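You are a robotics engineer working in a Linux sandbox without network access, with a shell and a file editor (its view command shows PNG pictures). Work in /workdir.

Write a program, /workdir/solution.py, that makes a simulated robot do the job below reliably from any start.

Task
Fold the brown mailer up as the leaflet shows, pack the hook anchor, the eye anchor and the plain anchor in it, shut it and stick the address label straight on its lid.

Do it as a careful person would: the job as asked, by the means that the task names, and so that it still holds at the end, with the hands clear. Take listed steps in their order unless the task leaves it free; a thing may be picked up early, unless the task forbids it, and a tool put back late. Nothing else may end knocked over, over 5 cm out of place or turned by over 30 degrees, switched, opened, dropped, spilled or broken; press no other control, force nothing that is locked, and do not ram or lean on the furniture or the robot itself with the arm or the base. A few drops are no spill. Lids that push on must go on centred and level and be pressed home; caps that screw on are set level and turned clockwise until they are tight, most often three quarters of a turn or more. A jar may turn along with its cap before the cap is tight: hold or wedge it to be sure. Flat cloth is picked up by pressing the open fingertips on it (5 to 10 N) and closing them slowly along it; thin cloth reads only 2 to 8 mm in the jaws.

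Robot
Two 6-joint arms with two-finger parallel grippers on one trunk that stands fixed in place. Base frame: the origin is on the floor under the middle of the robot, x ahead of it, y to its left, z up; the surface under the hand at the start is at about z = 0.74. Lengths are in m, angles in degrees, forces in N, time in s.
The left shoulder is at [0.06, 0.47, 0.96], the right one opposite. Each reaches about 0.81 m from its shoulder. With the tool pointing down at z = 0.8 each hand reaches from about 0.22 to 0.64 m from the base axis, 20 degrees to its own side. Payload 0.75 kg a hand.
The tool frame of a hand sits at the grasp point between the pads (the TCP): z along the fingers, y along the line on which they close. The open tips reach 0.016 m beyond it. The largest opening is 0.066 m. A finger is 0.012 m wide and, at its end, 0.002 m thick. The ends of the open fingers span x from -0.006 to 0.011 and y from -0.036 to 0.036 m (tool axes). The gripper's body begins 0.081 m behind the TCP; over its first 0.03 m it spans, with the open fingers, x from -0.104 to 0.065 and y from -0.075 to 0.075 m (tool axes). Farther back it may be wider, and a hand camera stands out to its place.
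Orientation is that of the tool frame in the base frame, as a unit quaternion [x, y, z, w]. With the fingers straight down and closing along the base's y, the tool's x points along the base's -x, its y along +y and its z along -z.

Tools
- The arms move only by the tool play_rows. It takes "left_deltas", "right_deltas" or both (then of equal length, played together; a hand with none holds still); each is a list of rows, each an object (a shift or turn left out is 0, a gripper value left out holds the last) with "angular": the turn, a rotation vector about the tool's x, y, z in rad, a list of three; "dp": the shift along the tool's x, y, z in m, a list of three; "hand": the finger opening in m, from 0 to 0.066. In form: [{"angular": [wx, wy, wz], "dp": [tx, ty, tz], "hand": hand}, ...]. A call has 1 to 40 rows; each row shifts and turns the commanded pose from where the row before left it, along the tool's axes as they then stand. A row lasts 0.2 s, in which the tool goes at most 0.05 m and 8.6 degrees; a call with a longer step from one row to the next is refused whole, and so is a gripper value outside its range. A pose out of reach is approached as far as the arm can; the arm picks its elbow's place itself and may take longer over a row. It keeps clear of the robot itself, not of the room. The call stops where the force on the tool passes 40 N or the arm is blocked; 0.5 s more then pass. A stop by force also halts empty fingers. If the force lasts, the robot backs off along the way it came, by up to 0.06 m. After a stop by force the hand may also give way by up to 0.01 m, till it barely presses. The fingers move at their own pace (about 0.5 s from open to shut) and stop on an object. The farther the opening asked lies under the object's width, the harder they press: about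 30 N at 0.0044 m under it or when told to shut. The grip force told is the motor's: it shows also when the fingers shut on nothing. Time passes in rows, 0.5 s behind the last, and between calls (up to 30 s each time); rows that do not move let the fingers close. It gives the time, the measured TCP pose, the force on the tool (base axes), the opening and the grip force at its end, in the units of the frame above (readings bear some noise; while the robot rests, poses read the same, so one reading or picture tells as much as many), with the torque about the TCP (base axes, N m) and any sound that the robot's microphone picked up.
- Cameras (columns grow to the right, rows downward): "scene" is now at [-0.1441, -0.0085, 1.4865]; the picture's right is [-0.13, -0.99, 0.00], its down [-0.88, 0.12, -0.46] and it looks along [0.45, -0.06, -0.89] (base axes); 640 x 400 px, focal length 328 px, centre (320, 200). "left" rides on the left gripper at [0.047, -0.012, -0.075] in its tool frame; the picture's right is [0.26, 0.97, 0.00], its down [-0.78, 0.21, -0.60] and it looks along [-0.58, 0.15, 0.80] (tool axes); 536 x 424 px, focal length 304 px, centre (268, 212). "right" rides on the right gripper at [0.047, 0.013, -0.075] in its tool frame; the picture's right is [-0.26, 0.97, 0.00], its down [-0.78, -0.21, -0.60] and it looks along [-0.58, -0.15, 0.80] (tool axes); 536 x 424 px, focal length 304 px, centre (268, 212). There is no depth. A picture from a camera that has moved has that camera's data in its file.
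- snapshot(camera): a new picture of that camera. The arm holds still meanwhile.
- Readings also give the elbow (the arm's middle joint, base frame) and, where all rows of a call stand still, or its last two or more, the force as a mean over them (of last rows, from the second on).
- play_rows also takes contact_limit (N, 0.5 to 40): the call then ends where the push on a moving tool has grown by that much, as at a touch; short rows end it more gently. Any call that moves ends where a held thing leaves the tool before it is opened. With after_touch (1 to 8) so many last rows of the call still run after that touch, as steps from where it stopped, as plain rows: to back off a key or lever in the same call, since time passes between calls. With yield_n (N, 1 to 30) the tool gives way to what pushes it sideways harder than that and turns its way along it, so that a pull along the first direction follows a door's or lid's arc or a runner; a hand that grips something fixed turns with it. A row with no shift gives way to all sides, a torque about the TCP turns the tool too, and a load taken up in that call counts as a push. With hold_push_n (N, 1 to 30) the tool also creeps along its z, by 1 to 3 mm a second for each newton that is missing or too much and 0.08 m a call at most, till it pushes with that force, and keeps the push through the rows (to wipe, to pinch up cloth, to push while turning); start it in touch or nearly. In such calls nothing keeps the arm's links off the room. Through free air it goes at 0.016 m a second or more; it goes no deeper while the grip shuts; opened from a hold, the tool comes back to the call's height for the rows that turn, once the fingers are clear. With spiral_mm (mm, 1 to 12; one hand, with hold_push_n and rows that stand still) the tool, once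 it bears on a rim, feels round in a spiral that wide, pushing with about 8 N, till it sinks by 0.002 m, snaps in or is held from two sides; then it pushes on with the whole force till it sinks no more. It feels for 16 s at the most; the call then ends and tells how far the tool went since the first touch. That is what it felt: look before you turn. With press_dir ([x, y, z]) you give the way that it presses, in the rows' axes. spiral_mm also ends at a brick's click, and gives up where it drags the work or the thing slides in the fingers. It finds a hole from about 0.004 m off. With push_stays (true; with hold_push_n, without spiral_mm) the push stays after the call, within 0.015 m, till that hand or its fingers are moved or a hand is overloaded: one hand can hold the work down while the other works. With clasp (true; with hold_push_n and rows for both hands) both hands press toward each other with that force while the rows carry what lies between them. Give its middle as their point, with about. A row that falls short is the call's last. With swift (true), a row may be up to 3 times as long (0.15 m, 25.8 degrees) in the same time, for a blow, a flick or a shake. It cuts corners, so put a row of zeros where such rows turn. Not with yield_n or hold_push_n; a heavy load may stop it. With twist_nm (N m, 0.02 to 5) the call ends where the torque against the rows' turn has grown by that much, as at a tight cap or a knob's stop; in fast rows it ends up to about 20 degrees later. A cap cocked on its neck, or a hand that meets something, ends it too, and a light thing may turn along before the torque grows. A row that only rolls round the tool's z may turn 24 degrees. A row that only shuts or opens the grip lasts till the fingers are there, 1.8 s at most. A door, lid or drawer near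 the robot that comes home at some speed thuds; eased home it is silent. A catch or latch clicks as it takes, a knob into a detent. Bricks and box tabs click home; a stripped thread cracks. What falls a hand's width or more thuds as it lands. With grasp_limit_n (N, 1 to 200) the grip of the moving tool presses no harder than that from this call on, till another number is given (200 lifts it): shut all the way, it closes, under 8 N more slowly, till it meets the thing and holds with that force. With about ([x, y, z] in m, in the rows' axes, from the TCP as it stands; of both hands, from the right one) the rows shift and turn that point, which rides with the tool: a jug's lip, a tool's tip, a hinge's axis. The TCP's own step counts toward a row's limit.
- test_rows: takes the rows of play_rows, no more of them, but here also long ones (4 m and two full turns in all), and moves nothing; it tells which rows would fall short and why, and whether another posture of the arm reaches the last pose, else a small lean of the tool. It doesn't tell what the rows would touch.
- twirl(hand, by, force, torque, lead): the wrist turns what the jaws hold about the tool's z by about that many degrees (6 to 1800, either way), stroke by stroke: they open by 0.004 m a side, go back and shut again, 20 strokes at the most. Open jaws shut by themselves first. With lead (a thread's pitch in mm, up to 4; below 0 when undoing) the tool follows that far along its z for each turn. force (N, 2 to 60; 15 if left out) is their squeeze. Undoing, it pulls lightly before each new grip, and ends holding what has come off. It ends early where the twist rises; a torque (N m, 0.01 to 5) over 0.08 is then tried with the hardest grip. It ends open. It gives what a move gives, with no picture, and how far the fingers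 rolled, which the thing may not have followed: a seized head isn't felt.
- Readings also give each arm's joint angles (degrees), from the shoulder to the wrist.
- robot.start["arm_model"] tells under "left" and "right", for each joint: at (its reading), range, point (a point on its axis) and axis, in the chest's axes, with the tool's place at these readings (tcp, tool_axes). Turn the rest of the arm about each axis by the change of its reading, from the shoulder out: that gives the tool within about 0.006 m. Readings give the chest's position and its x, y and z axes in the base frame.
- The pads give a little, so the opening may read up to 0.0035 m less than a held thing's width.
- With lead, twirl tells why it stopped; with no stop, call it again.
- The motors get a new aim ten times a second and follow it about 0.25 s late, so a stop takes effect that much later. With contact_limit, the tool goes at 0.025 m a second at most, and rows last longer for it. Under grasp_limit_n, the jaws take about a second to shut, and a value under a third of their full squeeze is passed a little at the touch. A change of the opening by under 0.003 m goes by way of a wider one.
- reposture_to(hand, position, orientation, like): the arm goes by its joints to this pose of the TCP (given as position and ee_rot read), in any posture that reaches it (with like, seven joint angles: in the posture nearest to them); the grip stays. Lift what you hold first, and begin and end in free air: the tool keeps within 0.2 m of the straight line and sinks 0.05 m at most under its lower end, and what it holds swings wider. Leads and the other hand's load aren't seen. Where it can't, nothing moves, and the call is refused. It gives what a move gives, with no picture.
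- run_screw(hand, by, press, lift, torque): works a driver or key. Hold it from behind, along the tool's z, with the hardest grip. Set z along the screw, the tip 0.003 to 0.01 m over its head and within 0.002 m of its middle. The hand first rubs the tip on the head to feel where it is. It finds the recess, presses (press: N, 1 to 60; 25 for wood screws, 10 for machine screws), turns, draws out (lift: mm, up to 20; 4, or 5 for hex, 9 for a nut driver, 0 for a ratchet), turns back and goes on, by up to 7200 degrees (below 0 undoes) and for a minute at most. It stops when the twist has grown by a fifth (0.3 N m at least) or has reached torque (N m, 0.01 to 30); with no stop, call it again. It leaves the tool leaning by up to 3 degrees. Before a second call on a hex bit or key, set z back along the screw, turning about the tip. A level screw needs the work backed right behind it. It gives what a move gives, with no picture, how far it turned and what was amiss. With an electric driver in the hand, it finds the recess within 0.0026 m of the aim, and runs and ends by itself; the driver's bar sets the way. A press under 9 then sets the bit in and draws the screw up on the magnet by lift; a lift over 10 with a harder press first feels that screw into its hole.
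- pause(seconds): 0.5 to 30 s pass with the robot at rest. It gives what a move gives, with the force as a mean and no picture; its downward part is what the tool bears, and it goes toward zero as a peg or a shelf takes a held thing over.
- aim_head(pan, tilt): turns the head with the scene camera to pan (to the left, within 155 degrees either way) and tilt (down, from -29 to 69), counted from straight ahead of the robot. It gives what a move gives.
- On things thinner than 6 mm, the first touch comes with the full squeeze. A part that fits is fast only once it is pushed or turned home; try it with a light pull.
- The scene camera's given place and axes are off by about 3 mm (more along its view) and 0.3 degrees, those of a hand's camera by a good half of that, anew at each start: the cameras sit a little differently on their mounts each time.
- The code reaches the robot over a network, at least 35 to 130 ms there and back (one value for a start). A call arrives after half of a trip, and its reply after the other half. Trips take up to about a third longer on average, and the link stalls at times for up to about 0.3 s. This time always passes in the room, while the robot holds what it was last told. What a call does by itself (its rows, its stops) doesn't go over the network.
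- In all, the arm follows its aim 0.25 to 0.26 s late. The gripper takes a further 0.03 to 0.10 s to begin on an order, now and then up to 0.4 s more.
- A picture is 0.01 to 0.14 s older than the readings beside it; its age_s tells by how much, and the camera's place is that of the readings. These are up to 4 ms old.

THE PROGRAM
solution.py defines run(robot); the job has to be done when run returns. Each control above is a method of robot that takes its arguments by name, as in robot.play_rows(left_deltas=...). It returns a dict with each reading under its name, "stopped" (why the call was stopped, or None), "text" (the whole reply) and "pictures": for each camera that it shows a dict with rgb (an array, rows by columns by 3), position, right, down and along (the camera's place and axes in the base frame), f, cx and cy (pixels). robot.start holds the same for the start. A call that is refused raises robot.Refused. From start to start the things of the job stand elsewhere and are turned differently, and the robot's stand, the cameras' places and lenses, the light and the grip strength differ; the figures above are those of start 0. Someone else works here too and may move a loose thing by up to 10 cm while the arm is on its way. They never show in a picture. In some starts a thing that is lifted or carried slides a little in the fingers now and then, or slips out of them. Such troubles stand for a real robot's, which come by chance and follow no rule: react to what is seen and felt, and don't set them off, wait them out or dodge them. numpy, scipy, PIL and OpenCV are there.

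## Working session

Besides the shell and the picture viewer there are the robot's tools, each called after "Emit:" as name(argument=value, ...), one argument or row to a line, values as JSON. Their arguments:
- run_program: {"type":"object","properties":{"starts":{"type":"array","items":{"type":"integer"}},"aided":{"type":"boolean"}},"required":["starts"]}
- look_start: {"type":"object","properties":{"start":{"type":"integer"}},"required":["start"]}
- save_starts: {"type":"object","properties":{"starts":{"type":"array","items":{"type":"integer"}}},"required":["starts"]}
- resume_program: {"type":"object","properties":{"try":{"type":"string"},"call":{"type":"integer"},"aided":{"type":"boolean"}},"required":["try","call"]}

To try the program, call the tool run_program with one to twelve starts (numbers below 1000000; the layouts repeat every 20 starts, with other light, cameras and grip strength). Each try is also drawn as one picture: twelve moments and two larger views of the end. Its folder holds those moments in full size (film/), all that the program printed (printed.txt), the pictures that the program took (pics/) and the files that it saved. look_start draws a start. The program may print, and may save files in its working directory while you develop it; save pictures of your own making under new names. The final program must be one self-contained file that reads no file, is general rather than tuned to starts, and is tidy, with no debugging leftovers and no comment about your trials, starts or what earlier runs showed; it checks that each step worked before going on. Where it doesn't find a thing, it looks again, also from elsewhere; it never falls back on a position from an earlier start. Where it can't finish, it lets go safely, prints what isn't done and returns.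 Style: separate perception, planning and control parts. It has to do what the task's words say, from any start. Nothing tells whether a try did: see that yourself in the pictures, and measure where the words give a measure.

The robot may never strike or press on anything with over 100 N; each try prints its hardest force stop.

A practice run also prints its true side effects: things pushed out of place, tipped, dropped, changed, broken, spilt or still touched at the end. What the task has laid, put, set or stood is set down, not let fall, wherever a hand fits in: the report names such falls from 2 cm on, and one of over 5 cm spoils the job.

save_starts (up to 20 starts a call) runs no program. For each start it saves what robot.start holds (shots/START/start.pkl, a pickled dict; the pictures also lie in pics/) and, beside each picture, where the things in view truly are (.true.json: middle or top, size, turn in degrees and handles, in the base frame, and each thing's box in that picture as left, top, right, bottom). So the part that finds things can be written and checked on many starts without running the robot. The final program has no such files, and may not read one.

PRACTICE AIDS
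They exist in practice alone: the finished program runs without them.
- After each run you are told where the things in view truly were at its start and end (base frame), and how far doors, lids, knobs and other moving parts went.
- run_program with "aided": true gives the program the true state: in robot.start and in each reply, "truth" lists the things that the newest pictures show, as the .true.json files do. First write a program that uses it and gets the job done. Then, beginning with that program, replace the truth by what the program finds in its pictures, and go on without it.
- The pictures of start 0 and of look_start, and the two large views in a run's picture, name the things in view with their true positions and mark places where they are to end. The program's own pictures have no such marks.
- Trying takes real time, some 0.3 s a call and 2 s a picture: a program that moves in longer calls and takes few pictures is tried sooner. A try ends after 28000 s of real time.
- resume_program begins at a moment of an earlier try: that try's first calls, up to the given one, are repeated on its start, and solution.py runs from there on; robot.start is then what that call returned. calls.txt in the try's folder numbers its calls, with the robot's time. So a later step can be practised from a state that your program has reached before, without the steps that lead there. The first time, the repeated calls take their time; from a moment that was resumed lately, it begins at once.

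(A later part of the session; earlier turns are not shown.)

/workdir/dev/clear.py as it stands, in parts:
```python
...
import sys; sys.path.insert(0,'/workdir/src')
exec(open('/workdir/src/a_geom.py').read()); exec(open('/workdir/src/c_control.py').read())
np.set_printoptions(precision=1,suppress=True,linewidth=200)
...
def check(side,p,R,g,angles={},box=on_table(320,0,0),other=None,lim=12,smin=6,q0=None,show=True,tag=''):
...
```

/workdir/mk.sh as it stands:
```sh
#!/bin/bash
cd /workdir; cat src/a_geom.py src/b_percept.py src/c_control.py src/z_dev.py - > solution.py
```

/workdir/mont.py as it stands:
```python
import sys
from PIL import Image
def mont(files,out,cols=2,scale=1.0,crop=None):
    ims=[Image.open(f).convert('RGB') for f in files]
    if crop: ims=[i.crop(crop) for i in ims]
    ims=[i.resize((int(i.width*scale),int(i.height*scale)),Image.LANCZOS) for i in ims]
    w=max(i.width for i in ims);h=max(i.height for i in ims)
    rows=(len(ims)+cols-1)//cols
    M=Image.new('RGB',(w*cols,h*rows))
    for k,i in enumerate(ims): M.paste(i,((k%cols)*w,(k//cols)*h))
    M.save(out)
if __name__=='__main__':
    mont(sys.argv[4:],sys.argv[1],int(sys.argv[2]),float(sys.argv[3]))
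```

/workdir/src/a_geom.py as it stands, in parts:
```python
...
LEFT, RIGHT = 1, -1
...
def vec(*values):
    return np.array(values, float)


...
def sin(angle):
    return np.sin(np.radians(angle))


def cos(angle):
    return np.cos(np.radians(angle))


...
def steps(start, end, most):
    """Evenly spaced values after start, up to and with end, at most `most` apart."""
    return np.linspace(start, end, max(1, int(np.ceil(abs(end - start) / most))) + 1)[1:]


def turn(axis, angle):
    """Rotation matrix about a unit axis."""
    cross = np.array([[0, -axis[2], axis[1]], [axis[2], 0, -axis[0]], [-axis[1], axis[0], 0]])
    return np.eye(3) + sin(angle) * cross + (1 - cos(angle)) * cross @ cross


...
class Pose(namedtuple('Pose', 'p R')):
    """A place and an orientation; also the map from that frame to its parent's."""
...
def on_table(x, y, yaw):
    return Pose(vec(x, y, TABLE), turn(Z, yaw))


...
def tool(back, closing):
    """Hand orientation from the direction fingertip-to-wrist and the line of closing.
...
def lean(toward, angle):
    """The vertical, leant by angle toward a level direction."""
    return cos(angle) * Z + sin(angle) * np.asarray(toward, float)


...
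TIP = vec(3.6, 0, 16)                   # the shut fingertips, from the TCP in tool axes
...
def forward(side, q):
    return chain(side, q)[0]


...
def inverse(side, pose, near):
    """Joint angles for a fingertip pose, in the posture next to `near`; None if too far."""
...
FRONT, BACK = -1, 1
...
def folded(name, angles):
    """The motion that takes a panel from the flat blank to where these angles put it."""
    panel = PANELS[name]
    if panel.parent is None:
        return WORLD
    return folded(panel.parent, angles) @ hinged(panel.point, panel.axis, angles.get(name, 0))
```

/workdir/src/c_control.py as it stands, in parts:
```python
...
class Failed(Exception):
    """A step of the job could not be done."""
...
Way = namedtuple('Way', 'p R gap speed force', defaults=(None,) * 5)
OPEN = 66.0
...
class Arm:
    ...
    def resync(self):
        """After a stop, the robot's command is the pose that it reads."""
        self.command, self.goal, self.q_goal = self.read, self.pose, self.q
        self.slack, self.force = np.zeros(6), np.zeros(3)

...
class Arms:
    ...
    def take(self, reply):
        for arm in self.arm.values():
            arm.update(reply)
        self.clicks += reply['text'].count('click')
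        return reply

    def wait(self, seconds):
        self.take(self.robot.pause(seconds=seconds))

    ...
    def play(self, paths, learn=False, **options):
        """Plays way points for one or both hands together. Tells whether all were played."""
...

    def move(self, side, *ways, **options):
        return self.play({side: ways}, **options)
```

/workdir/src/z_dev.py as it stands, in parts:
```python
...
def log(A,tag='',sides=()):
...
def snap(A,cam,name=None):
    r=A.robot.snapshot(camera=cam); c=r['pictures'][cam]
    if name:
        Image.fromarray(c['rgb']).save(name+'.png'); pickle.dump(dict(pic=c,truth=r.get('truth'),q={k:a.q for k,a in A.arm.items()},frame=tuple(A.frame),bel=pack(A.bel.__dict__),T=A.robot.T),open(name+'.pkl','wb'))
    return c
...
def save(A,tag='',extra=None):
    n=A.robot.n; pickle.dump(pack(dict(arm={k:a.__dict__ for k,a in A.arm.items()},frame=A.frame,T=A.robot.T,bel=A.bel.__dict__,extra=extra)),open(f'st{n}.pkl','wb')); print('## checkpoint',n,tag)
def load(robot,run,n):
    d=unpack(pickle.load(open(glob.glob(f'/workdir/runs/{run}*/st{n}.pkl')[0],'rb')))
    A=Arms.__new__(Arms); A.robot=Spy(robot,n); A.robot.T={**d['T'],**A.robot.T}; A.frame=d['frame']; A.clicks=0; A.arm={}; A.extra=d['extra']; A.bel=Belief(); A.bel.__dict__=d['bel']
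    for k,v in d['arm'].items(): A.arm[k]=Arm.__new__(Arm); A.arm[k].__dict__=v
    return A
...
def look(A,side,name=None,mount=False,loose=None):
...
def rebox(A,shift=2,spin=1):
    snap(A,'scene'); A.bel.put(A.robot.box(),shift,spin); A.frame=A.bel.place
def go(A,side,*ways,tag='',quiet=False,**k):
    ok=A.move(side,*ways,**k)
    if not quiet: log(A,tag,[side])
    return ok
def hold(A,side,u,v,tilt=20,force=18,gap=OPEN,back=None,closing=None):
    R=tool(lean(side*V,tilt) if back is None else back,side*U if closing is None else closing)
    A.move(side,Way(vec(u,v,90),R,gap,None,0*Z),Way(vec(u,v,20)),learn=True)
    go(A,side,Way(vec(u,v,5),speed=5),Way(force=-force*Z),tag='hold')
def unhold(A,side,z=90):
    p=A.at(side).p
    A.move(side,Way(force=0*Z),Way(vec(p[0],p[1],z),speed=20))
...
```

View /workdir/v/leaf1.png

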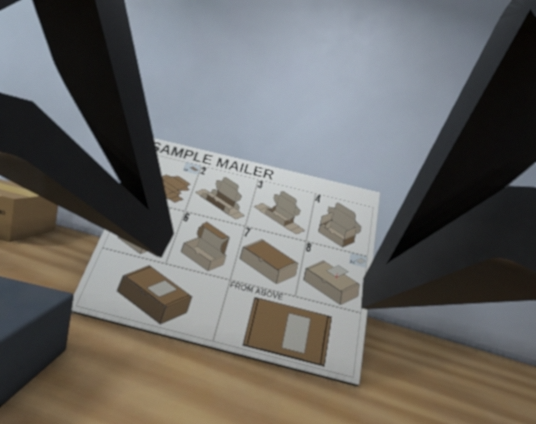

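View /workdir/runs/018_start18/film.png

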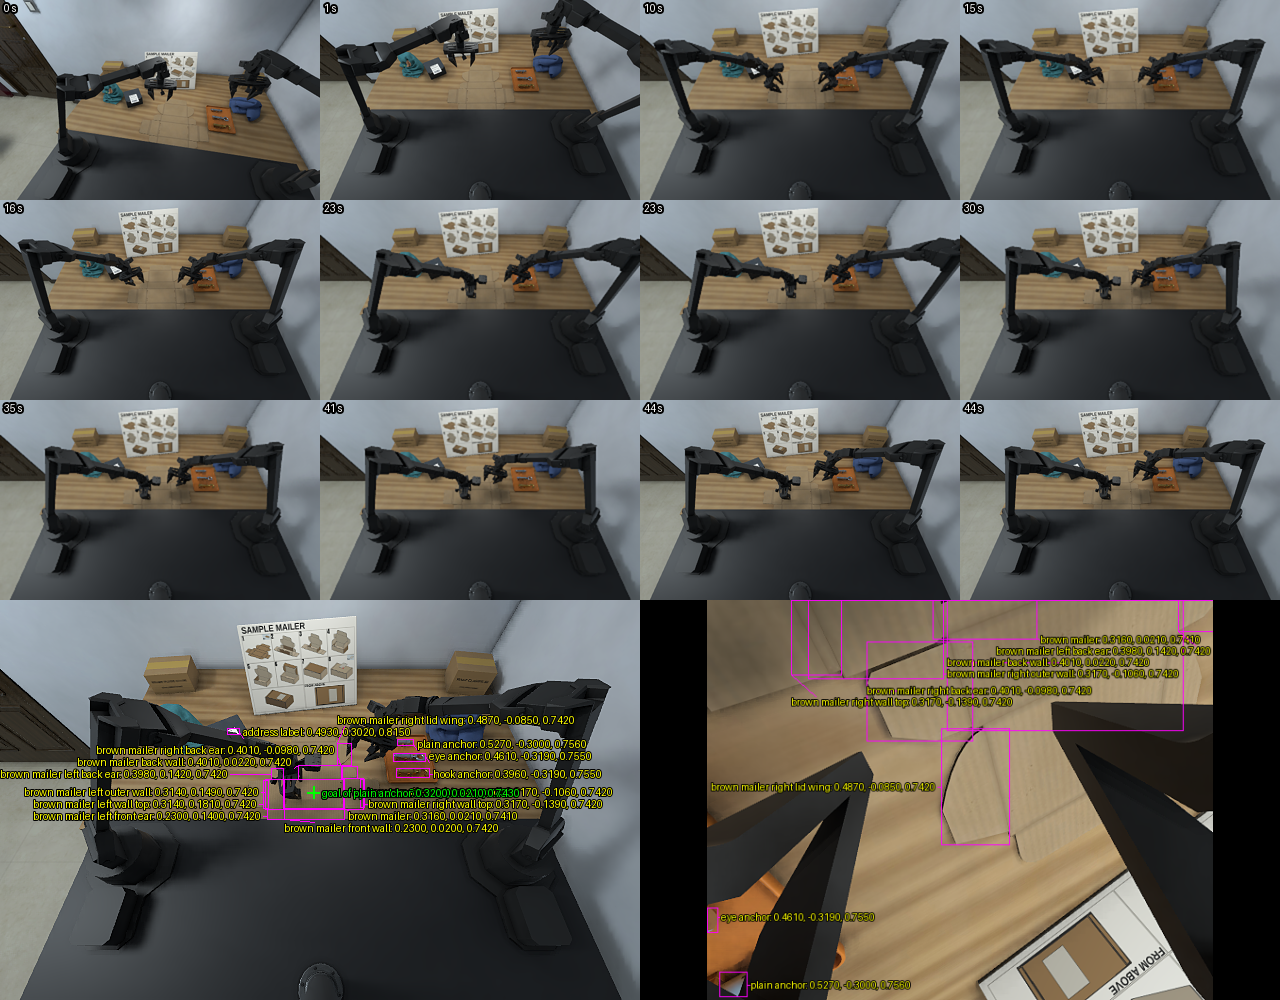

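```bash
cd /workdir; cat >> src/z_dev.py <<'E'
def nip(A,side,edge,out,length,angle,closing=1,sidelean=0,clear=3.5,squeeze=6,press=15,lg=True,tag='nip'):
    """edge: point on the free edge (z=0); out: outward direction; length: hinge to edge"""
    ax=np.cross(out,Z)          # folding axis
    def R(a): return turn(ax,a)@tool(lean(ax,sidelean),closing*out)
    a0=-3
    def P(a,w,heel,z=0): return heel+turn(ax,a)@out*w/2+z*Z
    heel=edge+(clear-OPEN)*out+3*Z
    A.move(side,Way(P(a0,OPEN,heel,60),R(a0),OPEN,None,0*Z),Way(P(a0,OPEN,heel,14)),learn=True,grasp_limit_n=squeeze)
    look(A,side)
    A.move(side,Way(P(a0,OPEN,heel,8),R(a0)),learn=True)
    go(A,side,Way(P(a0,OPEN,heel,0),speed=3),Way(force=-8*Z),tag='touch')
    w=OPEN-clear
    A.arm[side].gap=0
    go(A,side,Way(P(a0,w,heel,0)),Way(),Way(),Way(force=-press*Z),tag='squeeze')
    W=[Way(P(a,w,heel),R(a)) for a in steps(a0,angle,3)]
    if lg:
        for i in range(0,len(W),4): go(A,side,*W[i:i+4],tag='  lift')
    else: go(A,side,*W,tag='lift')
    snap(A,'scene',tag+'_s'); log(A,'top',[side])
    A.arm[side].gap=OPEN
    go(A,side,Way(),Way(),Way(force=0*Z),Way(P(angle,w,heel,25)+5*out,speed=8),Way(P(angle,w,heel,80)),tag='free',grasp_limit_n=200)
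E
./mk.sh <<'E'
def run(robot):
    A=load(robot,'018',16)
    unhold(A,LEFT); A.move(LEFT,Way(vec(0,220,160)))
    rebox(A)
    nip(A,RIGHT,vec(80,-148,0),-V,53,25,closing=-1,tag='ear')
    rebox(A); log(A,'after ear'); save(A)
    nip(A,RIGHT,vec(0,-218.5,0),-V,55,40,closing=-1,tag='inner')
    rebox(A); log(A,'after inner'); save(A)
    A.move(RIGHT,Way(vec(0,-220,160)))
    nip(A,LEFT,vec(112.2,104,0),U,56,45,closing=-1,clear=3,squeeze=8,press=20,tag='back')
    rebox(A); log(A,'after back'); save(A)
E
python3 - <<'E'
exec(open('/workdir/dev/clear.py').read())
box=on_table(316,18,0)
for side,edge,out,ang in ((RIGHT,vec(80,-148,0),-V,25),(RIGHT,vec(0,-218.5,0),-V,40),(LEFT,vec(112,104,0),U,45)):
  for cl in (1,-1):
    ax=np.cross(out,Z); heel=edge-62.5*out+3*Z
    for a in (-3,ang):
        R=turn(ax,a)@tool(Z,cl*out); check(side,heel+turn(ax,a)@out*31,R,62,box=box,lim=1,tag=f'{side} {cl} {a}')
E
```

```text
-1 1 -3 [  80. -116.    1.] q [  47   44   83    3   51 -134] 
-1 1 25 [  80. -114.   16.] q [  54   61   50  -14   91 -123] 
-1 -1 -3 [  80. -116.    1.] q [47 44 82  3 52 45] 
-1 -1 25 [  80. -114.   16.] q [ 54  62  47 -14  92  56] 
-1 1 -3 [   0. -187.    1.] q [  49   29  113    3   36 -134] 
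-1 1 40 [   0. -180.   23.] q [  61   51   75  -18   90 -114] 
-1 -1 -3 [   0. -187.    1.] q [ 48  30 111   3  37  45] 
-1 -1 40 [   0. -180.   23.] q [ 60  51  74 -19  91  66] 
1 1 -3 [ 80. 104.   1.] q [ 45  44  82   3  56 -46] 
1 1 45 [ 71. 104.  25.] q [ 64  36 110 -78  40  40] base:finger=1 outer+:finger=1
1 -1 -3 [ 80. 104.   1.] q [ 45  43  83   3  55 133] 
1 -1 45 [ 71. 104.  25.] q [ 63  36 111 100 -40  41] base:finger=1 outer+:finger=1
```

```bash
cd /workdir; sed -i "s/U,56,45,closing=-1/U,56,45,closing=1/" solution.py
```

```text
(no output)
```

Emit:
resume_program(
  try="018_start18",
  call=16,
  aided=true,
)

```text
start 18: the program ran to its end; ended at 82 s after 39 calls; force stops 0; side effects: none; picture: runs/019_start18/film.png
truly, at the start (base frame, m): brown mailer middle [0.323, -0.007, 0.741], turned -89.0 degrees; hook anchor middle [0.396, -0.319, 0.755], turned -90.0 degrees; brown mailer inside top [0.327, -0.006, 0.743], turned -89.0 degrees; eye anchor middle [0.461, -0.319, 0.755], turned -90.0 degrees; plain anchor middle [0.527, -0.3, 0.756], turned -90.0 degrees; address label middle [0.493, 0.302, 0.815], turned -59.0 degrees; brown mailer left outer wall middle [0.321, 0.121, 0.741], turned to -0.0 degrees (shut 90.0, open 0.0); brown mailer left wall top middle [0.321, 0.153, 0.741], turned to 0.0 degrees (shut 90.0, open 0.0); brown mailer left back ear middle [0.406, 0.114, 0.741], turned to 0.0 degrees (shut 90.0, open 0.0); brown mailer left inner wall middle [0.321, 0.185, 0.741], turned to 0.0 degrees (shut 90.0, open 0.0); brown mailer left front ear middle [0.237, 0.112, 0.741], turned to -0.0 degrees (shut 90.0, open 0.0); brown mailer back wall middle [0.408, -0.006, 0.741], turned to -0.0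 degrees (shut 90.0, open 0.0); brown mailer front wall middle [0.237, -0.007, 0.741], turned to 0.0 degrees (shut 90.0, open 0.0); brown mailer left lid wing middle [0.492, 0.104, 0.741], turned to 0.0 degrees (shut 90.0, open 0.0); brown mailer lid middle [0.492, -0.005, 0.741], turned to -0.0 degrees (shut 90.0, open 0.0); brown mailer right inner wall middle [0.325, -0.198, 0.741], turned to 0.0 degrees (shut 90.0, open 0.0)
truly, at the end (base frame, m): brown mailer middle [0.317, 0.033, 0.742], turned -89.0 degrees; hook anchor middle [0.396, -0.319, 0.755], turned -90.0 degrees; brown mailer inside top [0.321, 0.033, 0.743], turned -89.0 degrees; eye anchor middle [0.461, -0.319, 0.755], turned -90.0 degrees; plain anchor middle [0.527, -0.3, 0.756], turned -90.0 degrees; address label middle [0.493, 0.302, 0.815], turned -59.0 degrees; brown mailer left back ear middle [0.398, 0.155, 0.741], turned to -0.0 degrees (shut 90.0, open 0.0); brown mailer left outer wall middle [0.313, 0.16, 0.742], turned to 0.2 degrees (shut 90.0, open 0.0); brown mailer back wall middle [0.402, 0.035, 0.741], turned to 0.0 degrees (shut 90.0, open 0.0); brown mailer left lid wing middle [0.484, 0.145, 0.742], turned to 0.1 degrees (shut 90.0, open 0.0); brown mailer left wall top middle [0.313, 0.192, 0.742], turned to -0.0 degrees (shut 90.0, open 0.0); brown mailer right inner wall middle [0.321, -0.158, 0.749], turned to 13.7 degrees (shut 90.0, open 0.0); brown mailer lid middle [0.486, 0.037, 0.742], turned to 0.0 degrees (shut 90.0, open 0.0); brown mailer left inner wall middle [0.312, 0.224, 0.742], turned to -0.0 degrees (shut 90.0, open 0.0); brown mailer right wall top middle [0.321, -0.127, 0.742], turned to 1.0 degrees (shut 90.0, open 0.0); brown mailer right outer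 wall middle [0.32, -0.095, 0.741], turned to -0.0 degrees (shut 90.0, open 0.0)
truly, parts that move: brown mailer left outer wall turns from 90 (shut) to 0 (open) degrees: -0 at the start, -0 to 0.8 on the way, 0.2 at the end; brown mailer left wall top turns from 90 (shut) to 0 (open) degrees: 0 at the start, 0 to 0 on the way, -0 at the end; brown mailer left back ear turns from 90 (shut) to 0 (open) degrees: 0 at the start, 0 to 0.1 on the way, -0 at the end; brown mailer left inner wall turns from 90 (shut) to 0 (open) degrees: 0 at the start, 0 to 0 on the way, -0 at the end; brown mailer left front ear turns from 90 (shut) to 0 (open) degrees: -0 at the start, -0 to -0 on the way, 0 at the end; brown mailer back wall turns from 90 (shut) to 0 (open) degrees: -0 at the start, -0.1 to -0 on the way, 0 at the end; brown mailer front wall turns from 90 (shut) to 0 (open) degrees: 0 at the start, 0 to 0.3 on the way, 0.3 at the end; brown mailer left lid wing turns from 90 (shut) to 0 (open) degrees: 0 at the start, 0 to 0.1 on the way, 0.1 at the end
21 look r 0.71 90 tipshift [0.3 1.4 0.1] box-true [ 0.3 -1.2  0.2] -0.5
23 touch r(81,-119,2) e(1,-0,1) F(-7,-6,6) w66.0 |  box(1,1,1 y0 t0)
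24 squeeze r(83,-118,2) e(3,-2,1) F(1,3,14) w56.6 |  box(1,0,2 y1 t0)
25   lift r(84,-117,8) e(4,-0,0) F(-9,-12,18) w56.3 | rbe=12 box(3,2,2 y0 t0)
26   lift r(84,-114,12) e(4,1,-1) F(-8,-13,16) w55.8 | rbe=23 box(5,4,2 y-1 t0)
27   lift r(85,-112,15) e(5,2,-1) F(-9,-16,20) w55.0 | rbe=29 box(6,6,2 y-1 t0)
28 top r(85,-112,15) e(5,2,-1) F(-9,-16,20) w55.0 | rbe=29 box(6,6,2 y-1 t0)
29 free r(84,-113,95) e(4,1,-1) F(1,-1,-5) w66.2 | rbe=9 box(7,9,1 y-1 t0)
30 after ear | rbe=9 box(0,0,1 y0 t0)
## checkpoint 30 
32 look r 0.60 83 tipshift [ 2.2  2.  -0.4] box-true [-0.8 -1.2  0.6] -0.3
34 touch r(1,-191,2) e(1,-2,0) F(-4,-6,8) w66.1 | rbe=9 box(1,1,0 y0 t0)
35 squeeze r(2,-189,2) e(2,-1,0) F(-1,-2,14) w60.9 | rbe=9 box(-0,1,1 y0 t0)
36   lift r(1,-188,7) e(1,-1,-0) F(-7,-12,22) w60.4 | rbe=9 Rt=5 Ri=7 box(1,1,1 y0 t0)
37   lift r(1,-185,13) e(1,1,-1) F(-6,-15,24) w60.1 | rbe=9 Rt=11 Ri=12 box(4,2,1 y-1 t0)
38   lift r(1,-181,18) e(1,2,-1) F(-5,-16,25) w59.8 | rbe=9 Rt=13 Ri=22 box(6,3,1 y-1 t0)
39   lift r(1,-177,22) e(1,2,-1) F(-5,-19,28) w58.5 | rbe=9 Rt=8 Ri=37 box(6,3,1 y-2 t0)
40 top r(1,-177,22) e(1,2,-1) F(-5,-19,28) w58.5 | rbe=9 Rt=8 Ri=37 box(6,3,1 y-2 t0)
41 free r(-1,-179,99) e(-1,1,-4) F(1,-0,-5) w65.8 | rbe=9 Ri=14 box(6,3,1 y-1 t0)
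42 after inner | rbe=9 Ri=14 box(0,0,1 y0 t0)
## checkpoint 42 
45 look l 0.70 148 tipshift [-2.5  2.5  1.2] box-true [ 0.8 -0.3  0.8] -1.0
47 touch l(84,99,6) e(2,-5,4) F(3,-5,12) w65.5 | Ri=14 box(-1,0,1 y1 t0)
48 squeeze l(89,101,5) e(8,-3,3) F(2,-3,17) w47.9 | Ri=14 box(-4,1,1 y1 t0)
49   lift l(75,104,6) e(-5,0,-2) F(5,-5,14) w15.6 | Ri=14 box(-6,2,1 y2 t0)
50   lift l(68,105,5) e(-10,1,-9) F(8,-8,6) w0.0 | Ri=14 box(-4,3,1 y2 t0)
51   lift l(64,108,5) e(-11,4,-15) F(7,-8,4) w0.0 | Ri=14 box(-6,6,1 y4 t0)
52   lift l(59,111,6) e(-12,7,-20) F(7,-5,11) w0.0 | Ri=14 box(-9,8,1 y4 t0)
53 top l(59,111,6) e(-12,7,-20) F(7,-5,11) w0.0 | Ri=14 box(-9,8,1 y4 t0)
54 free l(74,104,105) e(2,-0,-1) F(3,-2,-6) w65.4 | Ri=14 box(-12,6,1 y4 t0)
55 after back | Ri=14 box(0,0,1 y0 t0)
## checkpoint 55
```

```bash
cd /workdir; ls runs/019*/ runs/019*/pics runs/019*/film; cat runs/019*/calls.txt | tail -15 | cut -c1-200; python3 mont.py v/a.png 2 1.0 runs/019*/v45.png runs/019*/back_s.png runs/019*/v32.png runs/019*/inner_s.png
```

```text
runs/019_start18/:
back_s.pkl
back_s.png
calls.txt
ear_s.pkl
ear_s.png
film
film.png
inner_s.pkl
inner_s.png
pics
printed.txt
solution.py
st30.pkl
st42.pkl
st55.pkl
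v21.pkl
v21.png
v32.pkl
v32.png
v45.pkl
v45.png

runs/019_start18/film:
00_0s.png
01_15s.png
02_21s.png
03_29s.png
04_40s.png
05_42s.png
06_50s.png
07_55s.png
08_63s.png
09_74s.png
10_78s.png
11_82s.png

runs/019_start18/pics:
024_scene.json
024_scene.png
026_right.json
026_right.png
035_scene.json
035_scene.png
037_scene.json
037_scene.png
039_right.json
039_right.png
049_scene.json
049_scene.png
051_scene.json
051_scene.png
054_left.json
054_left.png
064_scene.json
064_scene.png
066_scene.json
066_scene.png
41 63.2 s play_rows
42 63.3 s snapshot
43 64.4 s play_rows
44 66.7 s play_rows
45 66.8 s snapshot
46 68.4 s play_rows
47 70.0 s play_rows
48 71.7 s play_rows
49 73.6 s play_rows
50 75.1 s play_rows
51 76.5 s play_rows
52 78.0 s play_rows
53 78.2 s snapshot
54 81.4 s play_rows
55 81.6 s snapshot
```

View /workdir/v/a.png

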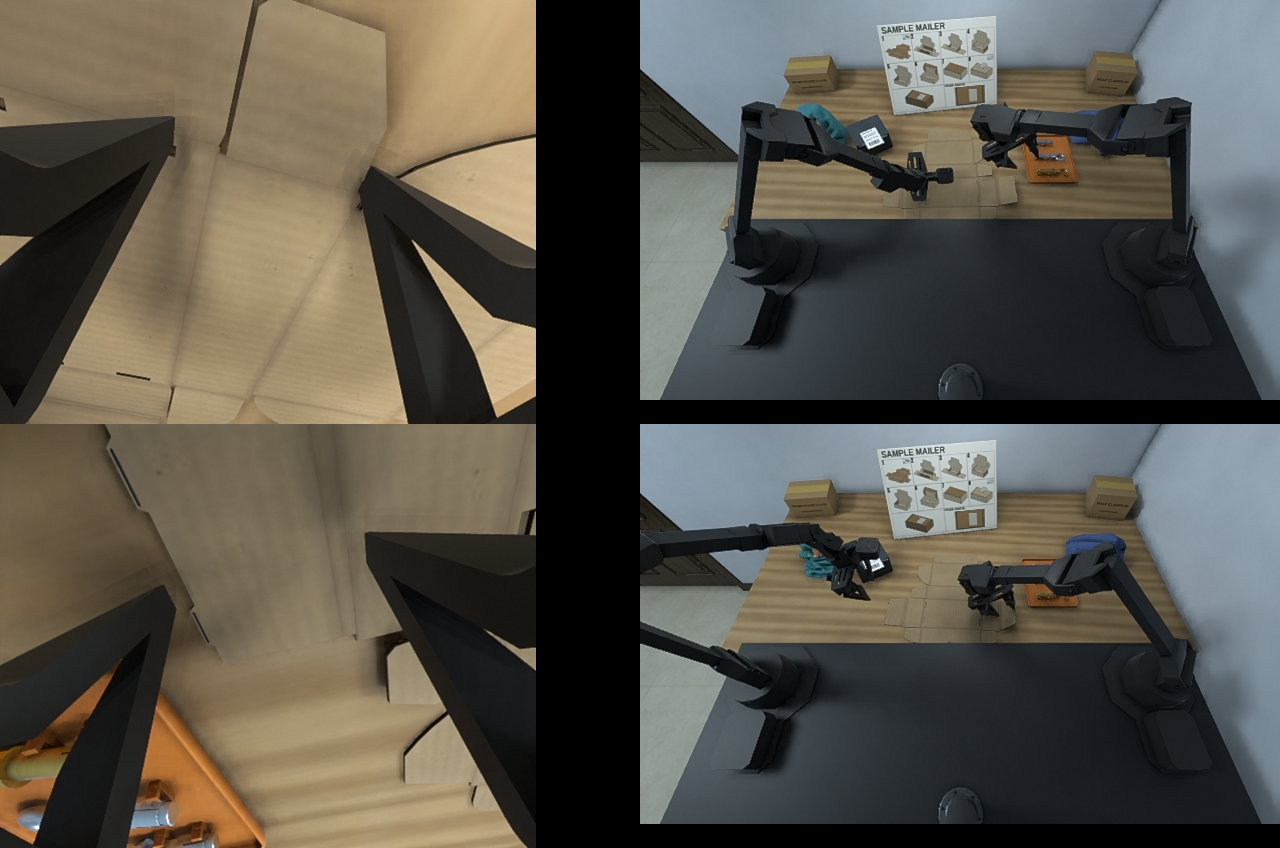

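```bash
cd /workdir; cat >> src/z_dev.py <<'E'
def scoop_way(hinge,out,tilt=35,closing=1,gap=OPEN):
    R=tool(lean(out,tilt),closing*out); off=-closing*R[:,1]*gap/2
    def P(a,r,back=0):  # tip behind the panel at angle a
        return hinge+r*(cos(a)*out+sin(a)*Z)+(1.5+back)*(sin(a)*out-cos(a)*Z)+off
    return R,P,off
E
./mk.sh <<'E'
def run(robot):
    A=load(robot,'019',42)
    hold(A,LEFT,10,20,gap=0,back=lean(V,35),closing=V)
    side=RIGHT; out=-V; hinge=vec(80,-95,1.5)
    R,P,off=scoop_way(hinge,out,35,-1)
    s=hinge+63*out+off
    A.move(side,Way(s+60*Z,R,OPEN,None,0*Z),Way(s+12*Z),learn=True)
    look(A,side)
    go(A,side,Way(s+4*Z,R),learn=True,tag='low')
    go(A,side,Way(s+0*Z,speed=3),Way(hinge+49*out+off,speed=3),tag='under')
    for aa in ((10,20,30),(40,50,60),(75,90),(105,120)):
        go(A,side,*[Way(P(a,47-min(a,60)/6),speed=6) for a in aa],tag=str(aa))
    save(A,'120')
    for t in (0,30,60,120):
        for i in range(t//30): A.wait(30)
        log(A,f'held {t}')
        go(A,side,*[Way(P(a,37),speed=10) for a in (100,80,60,45)],quiet=True); snap(A,'scene'); log(A,'rest')
        go(A,side,*[Way(P(a,37),speed=10) for a in (60,80,100,120)],quiet=True)
E
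```

```text
(no output)
```

Emit:
resume_program(
  try="019_start18",
  call=42,
  aided=true,
)

```text
start 18: the program ran to its end; ended at 314 s after 29 calls; force stops 0; side effects: parcel is still touched; parcel right back ear is still touched; picture: runs/020_start18/film.png
truly, at the start (base frame, m): brown mailer middle [0.323, -0.007, 0.741], turned -89.0 degrees; hook anchor middle [0.396, -0.319, 0.755], turned -90.0 degrees; brown mailer inside top [0.327, -0.006, 0.743], turned -89.0 degrees; eye anchor middle [0.461, -0.319, 0.755], turned -90.0 degrees; plain anchor middle [0.527, -0.3, 0.756], turned -90.0 degrees; address label middle [0.493, 0.302, 0.815], turned -59.0 degrees; brown mailer left outer wall middle [0.321, 0.121, 0.741], turned to -0.0 degrees (shut 90.0, open 0.0); brown mailer left wall top middle [0.321, 0.153, 0.741], turned to 0.0 degrees (shut 90.0, open 0.0); brown mailer left back ear middle [0.406, 0.114, 0.741], turned to 0.0 degrees (shut 90.0, open 0.0); brown mailer left inner wall middle [0.321, 0.185, 0.741], turned to 0.0 degrees (shut 90.0, open 0.0); brown mailer left front ear middle [0.237, 0.112, 0.741], turned to -0.0 degrees (shut 90.0, open 0.0); brown mailer back wall middle [0.408, -0.006, 0.741], turned to -0.0 degrees (shut 90.0, open 0.0); brown mailer front wall middle [0.237, -0.007, 0.741], turned to 0.0 degrees (shut 90.0, open 0.0); brown mailer left lid wing middle [0.492, 0.104, 0.741], turned to 0.0 degrees (shut 90.0, open 0.0); brown mailer lid middle [0.492, -0.005, 0.741], turned to -0.0 degrees (shut 90.0, open 0.0); brown mailer right inner wall middle [0.325, -0.198, 0.741], turned to 0.0 degrees (shut 90.0, open 0.0)
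truly, at the end (base frame, m): brown mailer middle [0.327, 0.032, 0.741], turned -92.0 degrees; hook anchor middle [0.396, -0.319, 0.755], turned -90.0 degrees; brown mailer inside top [0.331, 0.032, 0.743], turned -92.0 degrees; eye anchor middle [0.461, -0.319, 0.755], turned -90.0 degrees; plain anchor middle [0.527, -0.3, 0.756], turned -90.0 degrees; address label middle [0.493, 0.302, 0.815], turned -59.0 degrees; brown mailer right back ear middle [0.408, -0.055, 0.764], turned to 117.5 degrees (shut 90.0, open 0.0); brown mailer back wall middle [0.412, 0.029, 0.741], turned to 0.0 degrees (shut 90.0, open 0.0); brown mailer left outer wall middle [0.331, 0.159, 0.742], turned to 0.2 degrees (shut 90.0, open 0.0); brown mailer front wall middle [0.242, 0.035, 0.742], turned to 0.2 degrees (shut 90.0, open 0.0); brown mailer right lid wing middle [0.493, -0.083, 0.742], turned to 0.2 degrees (shut 90.0, open 0.0); brown mailer left back ear middle [0.415, 0.148, 0.742], turned to 0.2 degrees (shut 90.0, open 0.0); brown mailer lid middle [0.496, 0.026, 0.742], turned to -0.0 degrees (shut 90.0, open 0.0); brown mailer right outer wall middle [0.322, -0.096, 0.741], turned to 0.0 degrees (shut 90.0, open 0.0); brown mailer left wall top middle [0.333, 0.192, 0.742], turned to -0.0 degrees (shut 90.0, open 0.0); brown mailer left front ear middle [0.247, 0.155, 0.742], turned to -0.0 degrees (shut 90.0, open 0.0)
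truly, parts that move: brown mailer left outer wall turns from 90 (shut) to 0 (open) degrees: -0 at the start, -0 to 0.8 on the way, 0.2 at the end; brown mailer left wall top turns from 90 (shut) to 0 (open) degrees: 0 at the start, 0 to 0 on the way, -0 at the end; brown mailer left back ear turns from 90 (shut) to 0 (open) degrees: 0 at the start, 0 to 0.2 on the way, 0.2 at the end; brown mailer left inner wall turns from 90 (shut) to 0 (open) degrees: 0 at the start, 0 to 0 on the way, 0 at the end; brown mailer left front ear turns from 90 (shut) to 0 (open) degrees: -0 at the start, -0 to -0 on the way, -0 at the end; brown mailer back wall turns from 90 (shut) to 0 (open) degrees: -0 at the start, -0 to 0.1 on the way, 0 at the end; brown mailer front wall turns from 90 (shut) to 0 (open) degrees: 0 at the start, 0 to 0.3 on the way, 0.2 at the end; brown mailer left lid wing turns from 90 (shut) to 0 (open) degrees: 0 at the start, 0 to 0 on the way, 0 at the end
44 hold l(11,21,4) e(1,1,-1) F(1,-5,14) w0.0 | rbe=8 Ri=16 box(-1,3,0 y0 t0)
46 look r 0.71 121 tipshift [ 1.4 -0.6  0.2] box-true [ 1.  -1.8  0.5] -0.6
47 low r(80,-129,24) e(0,2,0) F(2,1,3) w66.0 | rbe=8 Ri=16 box(-1,2,1 y1 t0)
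48 under r(82,-116,22) e(2,1,1) F(-6,-7,4) w66.0 | rbe=8 Ri=16 box(-1,2,1 y1 t0)
49 (10, 20, 30) r(81,-107,38) e(1,-2,-2) F(-1,-2,-6) w66.0 | rbe=31 Ri=16 box(-1,2,1 y1 t0)
50 (40, 50, 60) r(81,-89,51) e(1,-1,-1) F(-7,-10,3) w66.0 | rbe=58 box(-1,2,1 y1 t0)
51 (75, 90) r(81,-70,57) e(1,-1,-1) F(-7,-9,3) w66.0 | rbe=88 box(-1,2,1 y1 t0)
52 (105, 120) r(82,-52,53) e(2,-1,-0) F(-7,-9,2) w66.0 | rbe=118 box(-1,2,1 y1 t0)
## checkpoint 52 120
52 held 0 | rbe=118 box(-1,2,1 y1 t0)
54 rest | rbe=59 Ri=16 box(-1,2,1 y1 t0)
56 held 30 | rbe=124 box(-1,3,1 y1 t0)
58 rest | rbe=73 Ri=16 box(-1,3,1 y1 t0)
61 held 60 | rbe=124 box(-1,3,1 y1 t0)
63 rest | rbe=73 Ri=16 box(-1,3,1 y1 t0)
68 held 120 | rbe=123 box(-1,4,1 y1 t0)
70 rest | rbe=73 Ri=16 box(-1,4,1 y1 t0)
```

```bash
cd /workdir; cat > /tmp/t.py <<'E'
exec(open('/workdir/dev/clear.py').read())
for box in (on_table(320,20,0),):
 for side in (RIGHT,):
  ear=('ear',BACK,side)
  for sg,psi in ((1,35),(-1,42)):
    print('side',side,'sign',sg,'psi',psi)
    q=None
    for th,ph in ((0,45),(20,35),(45,20),(70,5),(90,0),(110,-5),(130,-15),(140,-20),(150,-28)):
        T=folded(ear,{'back':th,ear:ph}); b=cos(psi)*side*V+sin(psi)*U
        o,q=check(side,T(vec(80,side*122,1.5)),T.R@tool(b,Z*sg),3,{'back':th,ear:ph},box,lim=10,q0=q,tag=f'{th},{ph}')
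E
python3 /tmp/t.py
```

```text
side -1 sign 1 psi 35
0,45 [  80. -114.   21.] q [28 59 67 52 81 -9] ear+-:finger=-0 table=7
20,35 [  73. -117.   24.] q [ 29  49  86  59  64 -36] ear+-:finger=-0
45,20 [  67. -120.   25.] q [ 29  43 100  75  53 -78] ear+-:finger=-0
70,5 [  62. -122.   24.] q [  29   42  107   86   51 -116] ear+-:finger=-0
90,0 [  56. -122.   25.] q [  31   38  114   99   45 -146] ear+-:finger=-0
110,-5 [  51. -122.   24.] q [  35   37  121  117   42 -180] ear+-:finger=-0
130,-15 [  47. -121.   24.] q [  38   35  124  129   40 -210] ear+-:finger=-0
140,-20 [  44. -120.   24.] q [  40   35  126  137   38 -226] ear+-:finger=-0 tray=8
150,-28 [  42. -119.   24.] q [  43   33  126  144   34 -242] ear+-:finger=-0 tray=9
side -1 sign -1 psi 42
0,45 [  80. -114.   21.] q [ 28  64  59  51  90 174] ear+-:finger=-0 table=4
20,35 [  73. -117.   24.] q [ 29  52  80  54  71 149] ear+-:finger=-0
45,20 [  67. -120.   25.] q [ 29  44  96  65  56 111] ear+-:finger=-0 wing-:cam=7 tray=-1
70,5 [  62. -122.   24.] q [ 30  41 104  75  49  74] ear+-:finger=-0 wing-:cam=4 table=5 tray=-23
90,0 [  56. -122.   25.] q [ 33  36 113  91  39  43] ear+-:finger=-0 wing-:cam=4 tray=-16
110,-5 [  51. -122.   24.] q [ 37  34 121 117  34   3] ear+-:finger=-0 wing-:cam=4 table=5 tray=-23
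130,-15 [  47. -121.   24.] q [ 40  33 125 138  32 -35] ear+-:finger=-0 wing-:cam=6 tray=-12
140,-20 [  44. -120.   24.] q [ 43  33 127 150  33 -54] ear+-:finger=-0 wing-:cam=7 tray=0
150,-28 [  42. -119.   24.] q [ 46  32 127 162  31 -74] ear+-:finger=-0 wing-:cam=9
```

```bash
cd /workdir; python3 - <<'E'
import re
s=open('src/c_control.py').read()
s=s.replace('''    def move(self, side, *ways, **options):
        return self.play({side: ways}, **options)
''','''    def move(self, side, *ways, **options):
        return self.play({side: ways}, **options)

    def reposture(self, side, p, R, like):
        """Goes by the joints to a pose, in the posture next to the joint angles `like`."""
        arm = self.arm[side]
        q = inverse(side, self.frame @ Pose(p, R), like)
        if q is None:
            raise Failed(f'a pose is out of the {arm.name} arm\\'s reach')
        tcp = forward(side, q - arm.offsets) @ Pose(-TIP, np.eye(3))
        self.take(self.robot.reposture_to(
            hand=arm.name, position=(tcp.p / 1000).tolist(),
            orientation=Rotation.from_matrix(tcp.R).as_quat().tolist(),
            like=np.insert(q - arm.offsets, 2, 0).tolist()))
        arm.resync()
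        arm.command = tcp
''')
open('src/c_control.py','w').write(s)
E
cat > /tmp/t.py <<'E'
exec(open('/workdir/dev/clear.py').read())
box=on_table(323,27,0); side=RIGHT; ear=('ear',BACK,side)
q=vec(28,59,67,-128,-81,171)
def Rr(th,ph,psi): return folded(ear,{'back':th,ear:ph}).R@tool(cos(psi)*side*V+sin(psi)*U,Z)
for ph,psi,B in ((62,35,vec(80,-158,100)),(62,35,vec(80,-158,2.5)),(62,25,vec(80,-158,2.5)),(62,15,vec(80,-158,2.5)),(60,30,vec(80,-144,2.5)),(50,35,vec(80,-115,20))):
    R=Rr(0,ph,psi); o,q=check(side,B+R[:,1]*15,R,30,{},box,lim=10,q0=q,tag=f'{ph},{psi}')
for th,ph in ((0,50),(20,35),(45,20),(70,5),(90,0),(110,-5),(130,-15),(140,-20),(150,-28)):
    T=folded(ear,{'back':th,ear:ph})
    o,q=check(side,T(vec(80,side*118,1.5)),Rr(th,ph,35),3,{'back':th,ear:ph},box,lim=10,q0=q,tag=f'{th},{ph}')
E
python3 /tmp/t.py
```

```text
62,35 [  80. -145.  107.] q [  30   48   64 -142  -91  193] 
62,35 [  80. -145.   10.] q [  30   59   63 -141  -83  187] ear+-:finger=7
62,25 [  80. -145.   10.] q [  31   51   76 -141  -68  185] ear+-:finger=7
62,15 [  80. -145.   10.] q [  32   44   87 -140  -54  183] ear+-:finger=7
60,30 [  80. -131.   10.] q [  31   56   68 -139  -75  185] ear+-:finger=-1
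50,35 [  80. -104.   30.] q [  31   60   61 -131  -82  180] 
0,50 [  80. -110.   19.] q [  30   61   62 -131  -82  179] ear+-:finger=-0
20,35 [  74. -114.   22.] q [  30   50   84 -121  -64  146] ear+-:finger=-0
45,20 [  68. -117.   24.] q [  30   44   98 -105  -53  104] ear+-:finger=-0
70,5 [  63. -118.   24.] q [ 30  43 105 -94 -51  65] ear+-:finger=-0
90,0 [  56. -118.   25.] q [ 33  39 112 -81 -44  35] ear+-:finger=-0
110,-5 [  50. -118.   24.] q [ 36  37 119 -63 -41   1] ear+-:finger=-0
130,-15 [  46. -117.   23.] q [ 39  36 122 -51 -39 -29] ear+-:finger=-0
140,-20 [  44. -117.   23.] q [ 41  35 124 -42 -37 -45] ear+-:finger=-0
150,-28 [  42. -115.   23.] q [ 44  34 124 -35 -33 -61] ear+-:finger=-0
```

```bash
cd /workdir; cat > /tmp/t.py <<'E'
exec(open('/workdir/dev/clear.py').read())
box=on_table(323,27,0); side=RIGHT; ear=('ear',BACK,side)
q=vec(28,59,67,-128,-81,171)
def Rr(th,ph,psi): return folded(ear,{'back':th,ear:ph}).R@tool(cos(psi)*side*V+sin(psi)*U,Z)
for th,ph,psi,B in ((20,50,30,vec(80,-158,100)),(25,50,30,vec(80,-158,100)),(25,45,35,vec(80,-158,100)),(25,45,35,vec(80,-158,2)),(25,45,35,vec(80,-144,2)),(25,45,35,vec(80,-115,20))):
    R=Rr(th,ph,psi); o,q=check(side,B+R[:,1]*15,R,30,{},box,lim=20,q0=q,tag=f'{th},{ph},{psi}'); print(R[:,0].round(2),R[:,1].round(2),R[:,2].round(2))
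E
python3 /tmp/t.py
./mk.sh <<'E'
def run(robot):
    A=load(robot,'019',30)
    hold(A,LEFT,0,20,gap=0,back=lean(V,35),closing=V)
    side=RIGHT; ear=('ear',BACK,side); out=-V; hinge=vec(80,-95,1.5)
    def Rr(th,ph,psi=35): return folded(ear,{'back':th,ear:ph}).R@tool(cos(psi)*side*V+sin(psi)*U,Z)
    def G(th,ph): return folded(ear,{'back':th,ear:ph})(vec(80,side*118,1.5)),Rr(th,ph)
    R=Rr(25,45); g=36; off=R[:,1]*g/2
    s=hinge+65*out+off
    A.move(side,Way(s+130*Z,None,g),grasp_limit_n=200)
    A.reposture(side,s+110*Z,R,vec(30,50,80,-130,-70,150)); print(A.arm[side].q); A.arm[side].bias[3:]=0
    A.move(side,Way(s+60*Z,R),Way(s+14*Z),learn=True)
    look(A,side)
    go(A,side,Way(s+5*Z,R),learn=True,tag='low')
    go(A,side,Way(s+0.5*Z,speed=3),Way(hinge+48*out+off+0.5*Z,speed=3),tag='under')
    def P(a,r): return hinge+r*(cos(a)*out+sin(a)*Z)+1.5*(sin(a)*out-cos(a)*Z)+off
    go(A,side,*[Way(P(a,r),speed=6) for a,r in ((15,45),(30,38),(45,24))],tag='scoop')
    go(A,side,Way(G(0,48)[0],gap=4,speed=4),Way(*G(20,42),gap=0,speed=4),Way(),Way(),tag='pinch')
    snap(A,'right','pinch'); save(A,'pinched')
    for th,ph in ((45,20),(70,5)): go(A,side,Way(*G(th,ph),speed=4),tag=f'{th},{ph}')
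    unhold(A,LEFT,40); hold(A,LEFT,-20,152,gap=0,back=lean(V,35),closing=V)
    snap(A,'scene','s70'); save(A,'70')
    for th,ph in ((90,0),(110,-5),(130,-15),(140,-20),(150,-28)): go(A,side,Way(*G(th,ph),speed=4),tag=f'{th},{ph}')
    A.wait(6); snap(A,'scene','s150'); snap(A,'right','r150'); log(A,'held',[side])
    go(A,side,*[Way(*G(th,ph),speed=6) for th,ph in ((130,-15),(110,-5),(90,0))],tag='back')
    p,R=G(90,0)
    go(A,side,Way(gap=30),Way(),Way(p-50*R[:,2],speed=10),tag='out')
    snap(A,'scene','end'); log(A,'end'); save(A,'end')
E
```

```text
20,50,30 [  77. -147.  109.] q [  30   31   92 -136  -60  169] 
[-0.9 -0.3  0.1] [-0.2  0.8  0.6] [-0.2  0.6 -0.8]
25,50,30 [  76. -147.  109.] q [  31   29   96 -136  -55  166] 
[-0.9 -0.3 -0. ] [-0.3  0.8  0.6] [-0.2  0.6 -0.8]
25,45,35 [  76. -147.  110.] q [  29   32   91 -134  -62  161] 
[-0.9 -0.4  0. ] [-0.3  0.7  0.6] [-0.3  0.6 -0.8]
25,45,35 [  76. -147.   12.] q [  29   44   92 -128  -54  150] ear+-:finger=8 outer-:finger=14 top-:finger=15 inner-:finger=20 table=17 tray=17
[-0.9 -0.4  0. ] [-0.3  0.7  0.6] [-0.3  0.6 -0.8]
25,45,35 [  76. -133.   12.] q [  31   45   90 -128  -54  152] ear+-:finger=0 outer-:finger=14 top-:finger=18 table=17 tray=17
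[-0.9 -0.4  0. ] [-0.3  0.7  0.6] [-0.3  0.6 -0.8]
25,45,35 [  76. -104.   30.] q [  34   45   85 -130  -55  158] ear+-:finger=15
[-0.9 -0.4  0. ] [-0.3  0.7  0.6] [-0.3  0.6 -0.8]
```

Emit:
resume_program(
  try="019_start18",
  call=30,
  aided=true,
)

```text
start 18: the program ran to its end; ended at 96 s after 28 calls; force stops 0; side effects: parcel left side is still touched; picture: runs/021_start18/film.png
truly, at the start (base frame, m): brown mailer middle [0.323, -0.007, 0.741], turned -89.0 degrees; hook anchor middle [0.396, -0.319, 0.755], turned -90.0 degrees; brown mailer inside top [0.327, -0.006, 0.743], turned -89.0 degrees; eye anchor middle [0.461, -0.319, 0.755], turned -90.0 degrees; plain anchor middle [0.527, -0.3, 0.756], turned -90.0 degrees; address label middle [0.493, 0.302, 0.815], turned -59.0 degrees; brown mailer left outer wall middle [0.321, 0.121, 0.741], turned to -0.0 degrees (shut 90.0, open 0.0); brown mailer left wall top middle [0.321, 0.153, 0.741], turned to 0.0 degrees (shut 90.0, open 0.0); brown mailer left back ear middle [0.406, 0.114, 0.741], turned to 0.0 degrees (shut 90.0, open 0.0); brown mailer left inner wall middle [0.321, 0.185, 0.741], turned to 0.0 degrees (shut 90.0, open 0.0); brown mailer left front ear middle [0.237, 0.112, 0.741], turned to -0.0 degrees (shut 90.0, open 0.0); brown mailer back wall middle [0.408, -0.006, 0.741], turned to -0.0 degrees (shut 90.0, open 0.0); brown mailer front wall middle [0.237, -0.007, 0.741], turned to 0.0 degrees (shut 90.0, open 0.0); brown mailer left lid wing middle [0.492, 0.104, 0.741], turned to 0.0 degrees (shut 90.0, open 0.0); brown mailer lid middle [0.492, -0.005, 0.741], turned to -0.0 degrees (shut 90.0, open 0.0); brown mailer right inner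 wall middle [0.325, -0.198, 0.741], turned to 0.0 degrees (shut 90.0, open 0.0)
truly, at the end (base frame, m): brown mailer middle [0.325, 0.03, 0.742], turned -92.0 degrees; hook anchor middle [0.396, -0.319, 0.755], turned -90.0 degrees; brown mailer inside top [0.329, 0.03, 0.743], turned -92.0 degrees; eye anchor middle [0.461, -0.319, 0.755], turned -90.0 degrees; plain anchor middle [0.527, -0.3, 0.756], turned -90.0 degrees; address label middle [0.493, 0.302, 0.815], turned -59.0 degrees; brown mailer left wall top middle [0.33, 0.19, 0.741], turned to 1.3 degrees (shut 90.0, open 0.0); brown mailer left outer wall middle [0.329, 0.157, 0.741], turned to -0.1 degrees (shut 90.0, open 0.0); brown mailer left inner wall middle [0.331, 0.221, 0.742], turned to 0.0 degrees (shut 90.0, open 0.0); brown mailer right back ear middle [0.381, -0.092, 0.769], turned to -0.8 degrees (shut 90.0, open 0.0); brown mailer left front ear middle [0.244, 0.152, 0.742], turned to 0.4 degrees (shut 90.0, open 0.0); brown mailer right lid wing middle [0.389, -0.08, 0.855], turned to 0.3 degrees (shut 90.0, open 0.0); brown mailer right wall top middle [0.321, -0.13, 0.742], turned to -0.1 degrees (shut 90.0, open 0.0); brown mailer right inner wall middle [0.32, -0.162, 0.742], turned to -0.0 degrees (shut 90.0, open 0.0); brown mailer left back ear middle [0.391, 0.148, 0.769], turned to -6.9 degrees (shut 90.0, open 0.0); brown mailer right outer wall middle [0.322, -0.098, 0.742], turned to 0.0 degrees (shut 90.0, open 0.0)
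truly, parts that move: brown mailer left outer wall turns from 90 (shut) to 0 (open) degrees: -0 at the start, -0.2 to 0.8 on the way, -0.1 at the end; brown mailer left wall top turns from 90 (shut) to 0 (open) degrees: 0 at the start, 0 to 1.3 on the way, 1.3 at the end; brown mailer left back ear turns from 90 (shut) to 0 (open) degrees: 0 at the start, -19.1 to 0.1 on the way, -6.9 at the end; brown mailer left inner wall turns from 90 (shut) to 0 (open) degrees: 0 at the start, 0 to 0 on the way, 0 at the end; brown mailer left front ear turns from 90 (shut) to 0 (open) degrees: -0 at the start, -0 to 0.4 on the way, 0.4 at the end; brown mailer back wall turns from 90 (shut) to 0 (open) degrees: -0 at the start, -0 to 67.2 on the way, 67.2 at the end; brown mailer front wall turns from 90 (shut) to 0 (open) degrees: 0 at the start, 0 to 0.5 on the way, 0.5 at the end; brown mailer left lid wing turns from 90 (shut) to 0 (open) degrees: 0 at the start, -0.9 to 0 on the way, -0.9 at the end
32 hold l(-1,21,4) e(-1,1,-1) F(3,-6,14) w0.0 | rbe=8 box(0,0,1 y0 t0)
[  29.3   31.7   92.5 -132.4  -62.3  161. ]
36 look r 0.67 111 tipshift [ 1.6  1.3 -0.3] box-true [-0.1 -1.   0.3] -0.2
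37 low r(75,-151,16) e(1,-3,-2) F(2,2,3) w36.4 | rbe=8 box(0,1,1 y0 t0)
38 under r(80,-131,14) e(5,-1,0) F(-7,-5,4) w36.4 | rbe=9 box(0,1,1 y0 t0)
39 scoop r(78,-103,28) e(3,-3,-1) F(-8,-7,3) w36.3 | rbe=46 box(0,2,1 y0 t0)
40 pinch r(77,-112,22) e(3,1,-2) F(-5,-1,-0) w3.4 | B=9 rbe=45 box(0,2,1 y0 t0)
## checkpoint 41 pinched
42 45,20 r(71,-116,23) e(3,1,-1) F(9,6,-6) w4.6 | B=32 rbe=26 box(0,2,1 y0 t0)
43 70,5 r(64,-118,23) e(2,-1,-1) F(7,3,-6) w3.0 | B=64 rbe=8 box(0,2,1 y0 t0)
46 hold l(-20,154,4) e(0,2,-1) F(0,-4,17) w0.0 | rbe=4 box(1,5,2 y-1 t0)
## checkpoint 47 70
48 90,0 r(57,-116,24) e(1,2,-1) F(7,3,-7) w1.8 |  box(1,5,2 y-1 t0)
49 110,-5 r(51,-116,24) e(1,2,-1) F(6,2,-8) w1.8 | rbe=-6 box(1,5,2 y-1 t0)
50 130,-15 r(48,-115,23) e(2,2,-0) F(6,4,-8) w1.8 | rbe=-16 box(1,5,2 y-1 t0)
51 140,-20 r(45,-115,23) e(2,2,1) F(7,2,-8) w1.8 | lbe=-3 rbe=-20 box(1,5,2 y-1 t0)
52 150,-28 r(45,-114,25) e(4,1,2) F(6,2,-6) w3.0 | lbe=-10 rbe=-27 box(1,5,2 y-1 t0)
55 held r(44,-114,24) e(2,1,1) F(5,4,-6) w2.6 | lbe=-19 rbe=-27 box(1,5,2 y-1 t0)
56 back r(58,-116,24) e(1,2,-1) F(-7,-4,4) w1.7 | lbe=-7 box(2,6,2 y-1 t0)
57 out r(57,-158,54) e(1,1,0) F(5,5,-6) w29.8 | lbe=-7 box(2,6,2 y-1 t0)
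58 end | lbe=-7 box(2,6,2 y-1 t0)
## checkpoint 58 end
```

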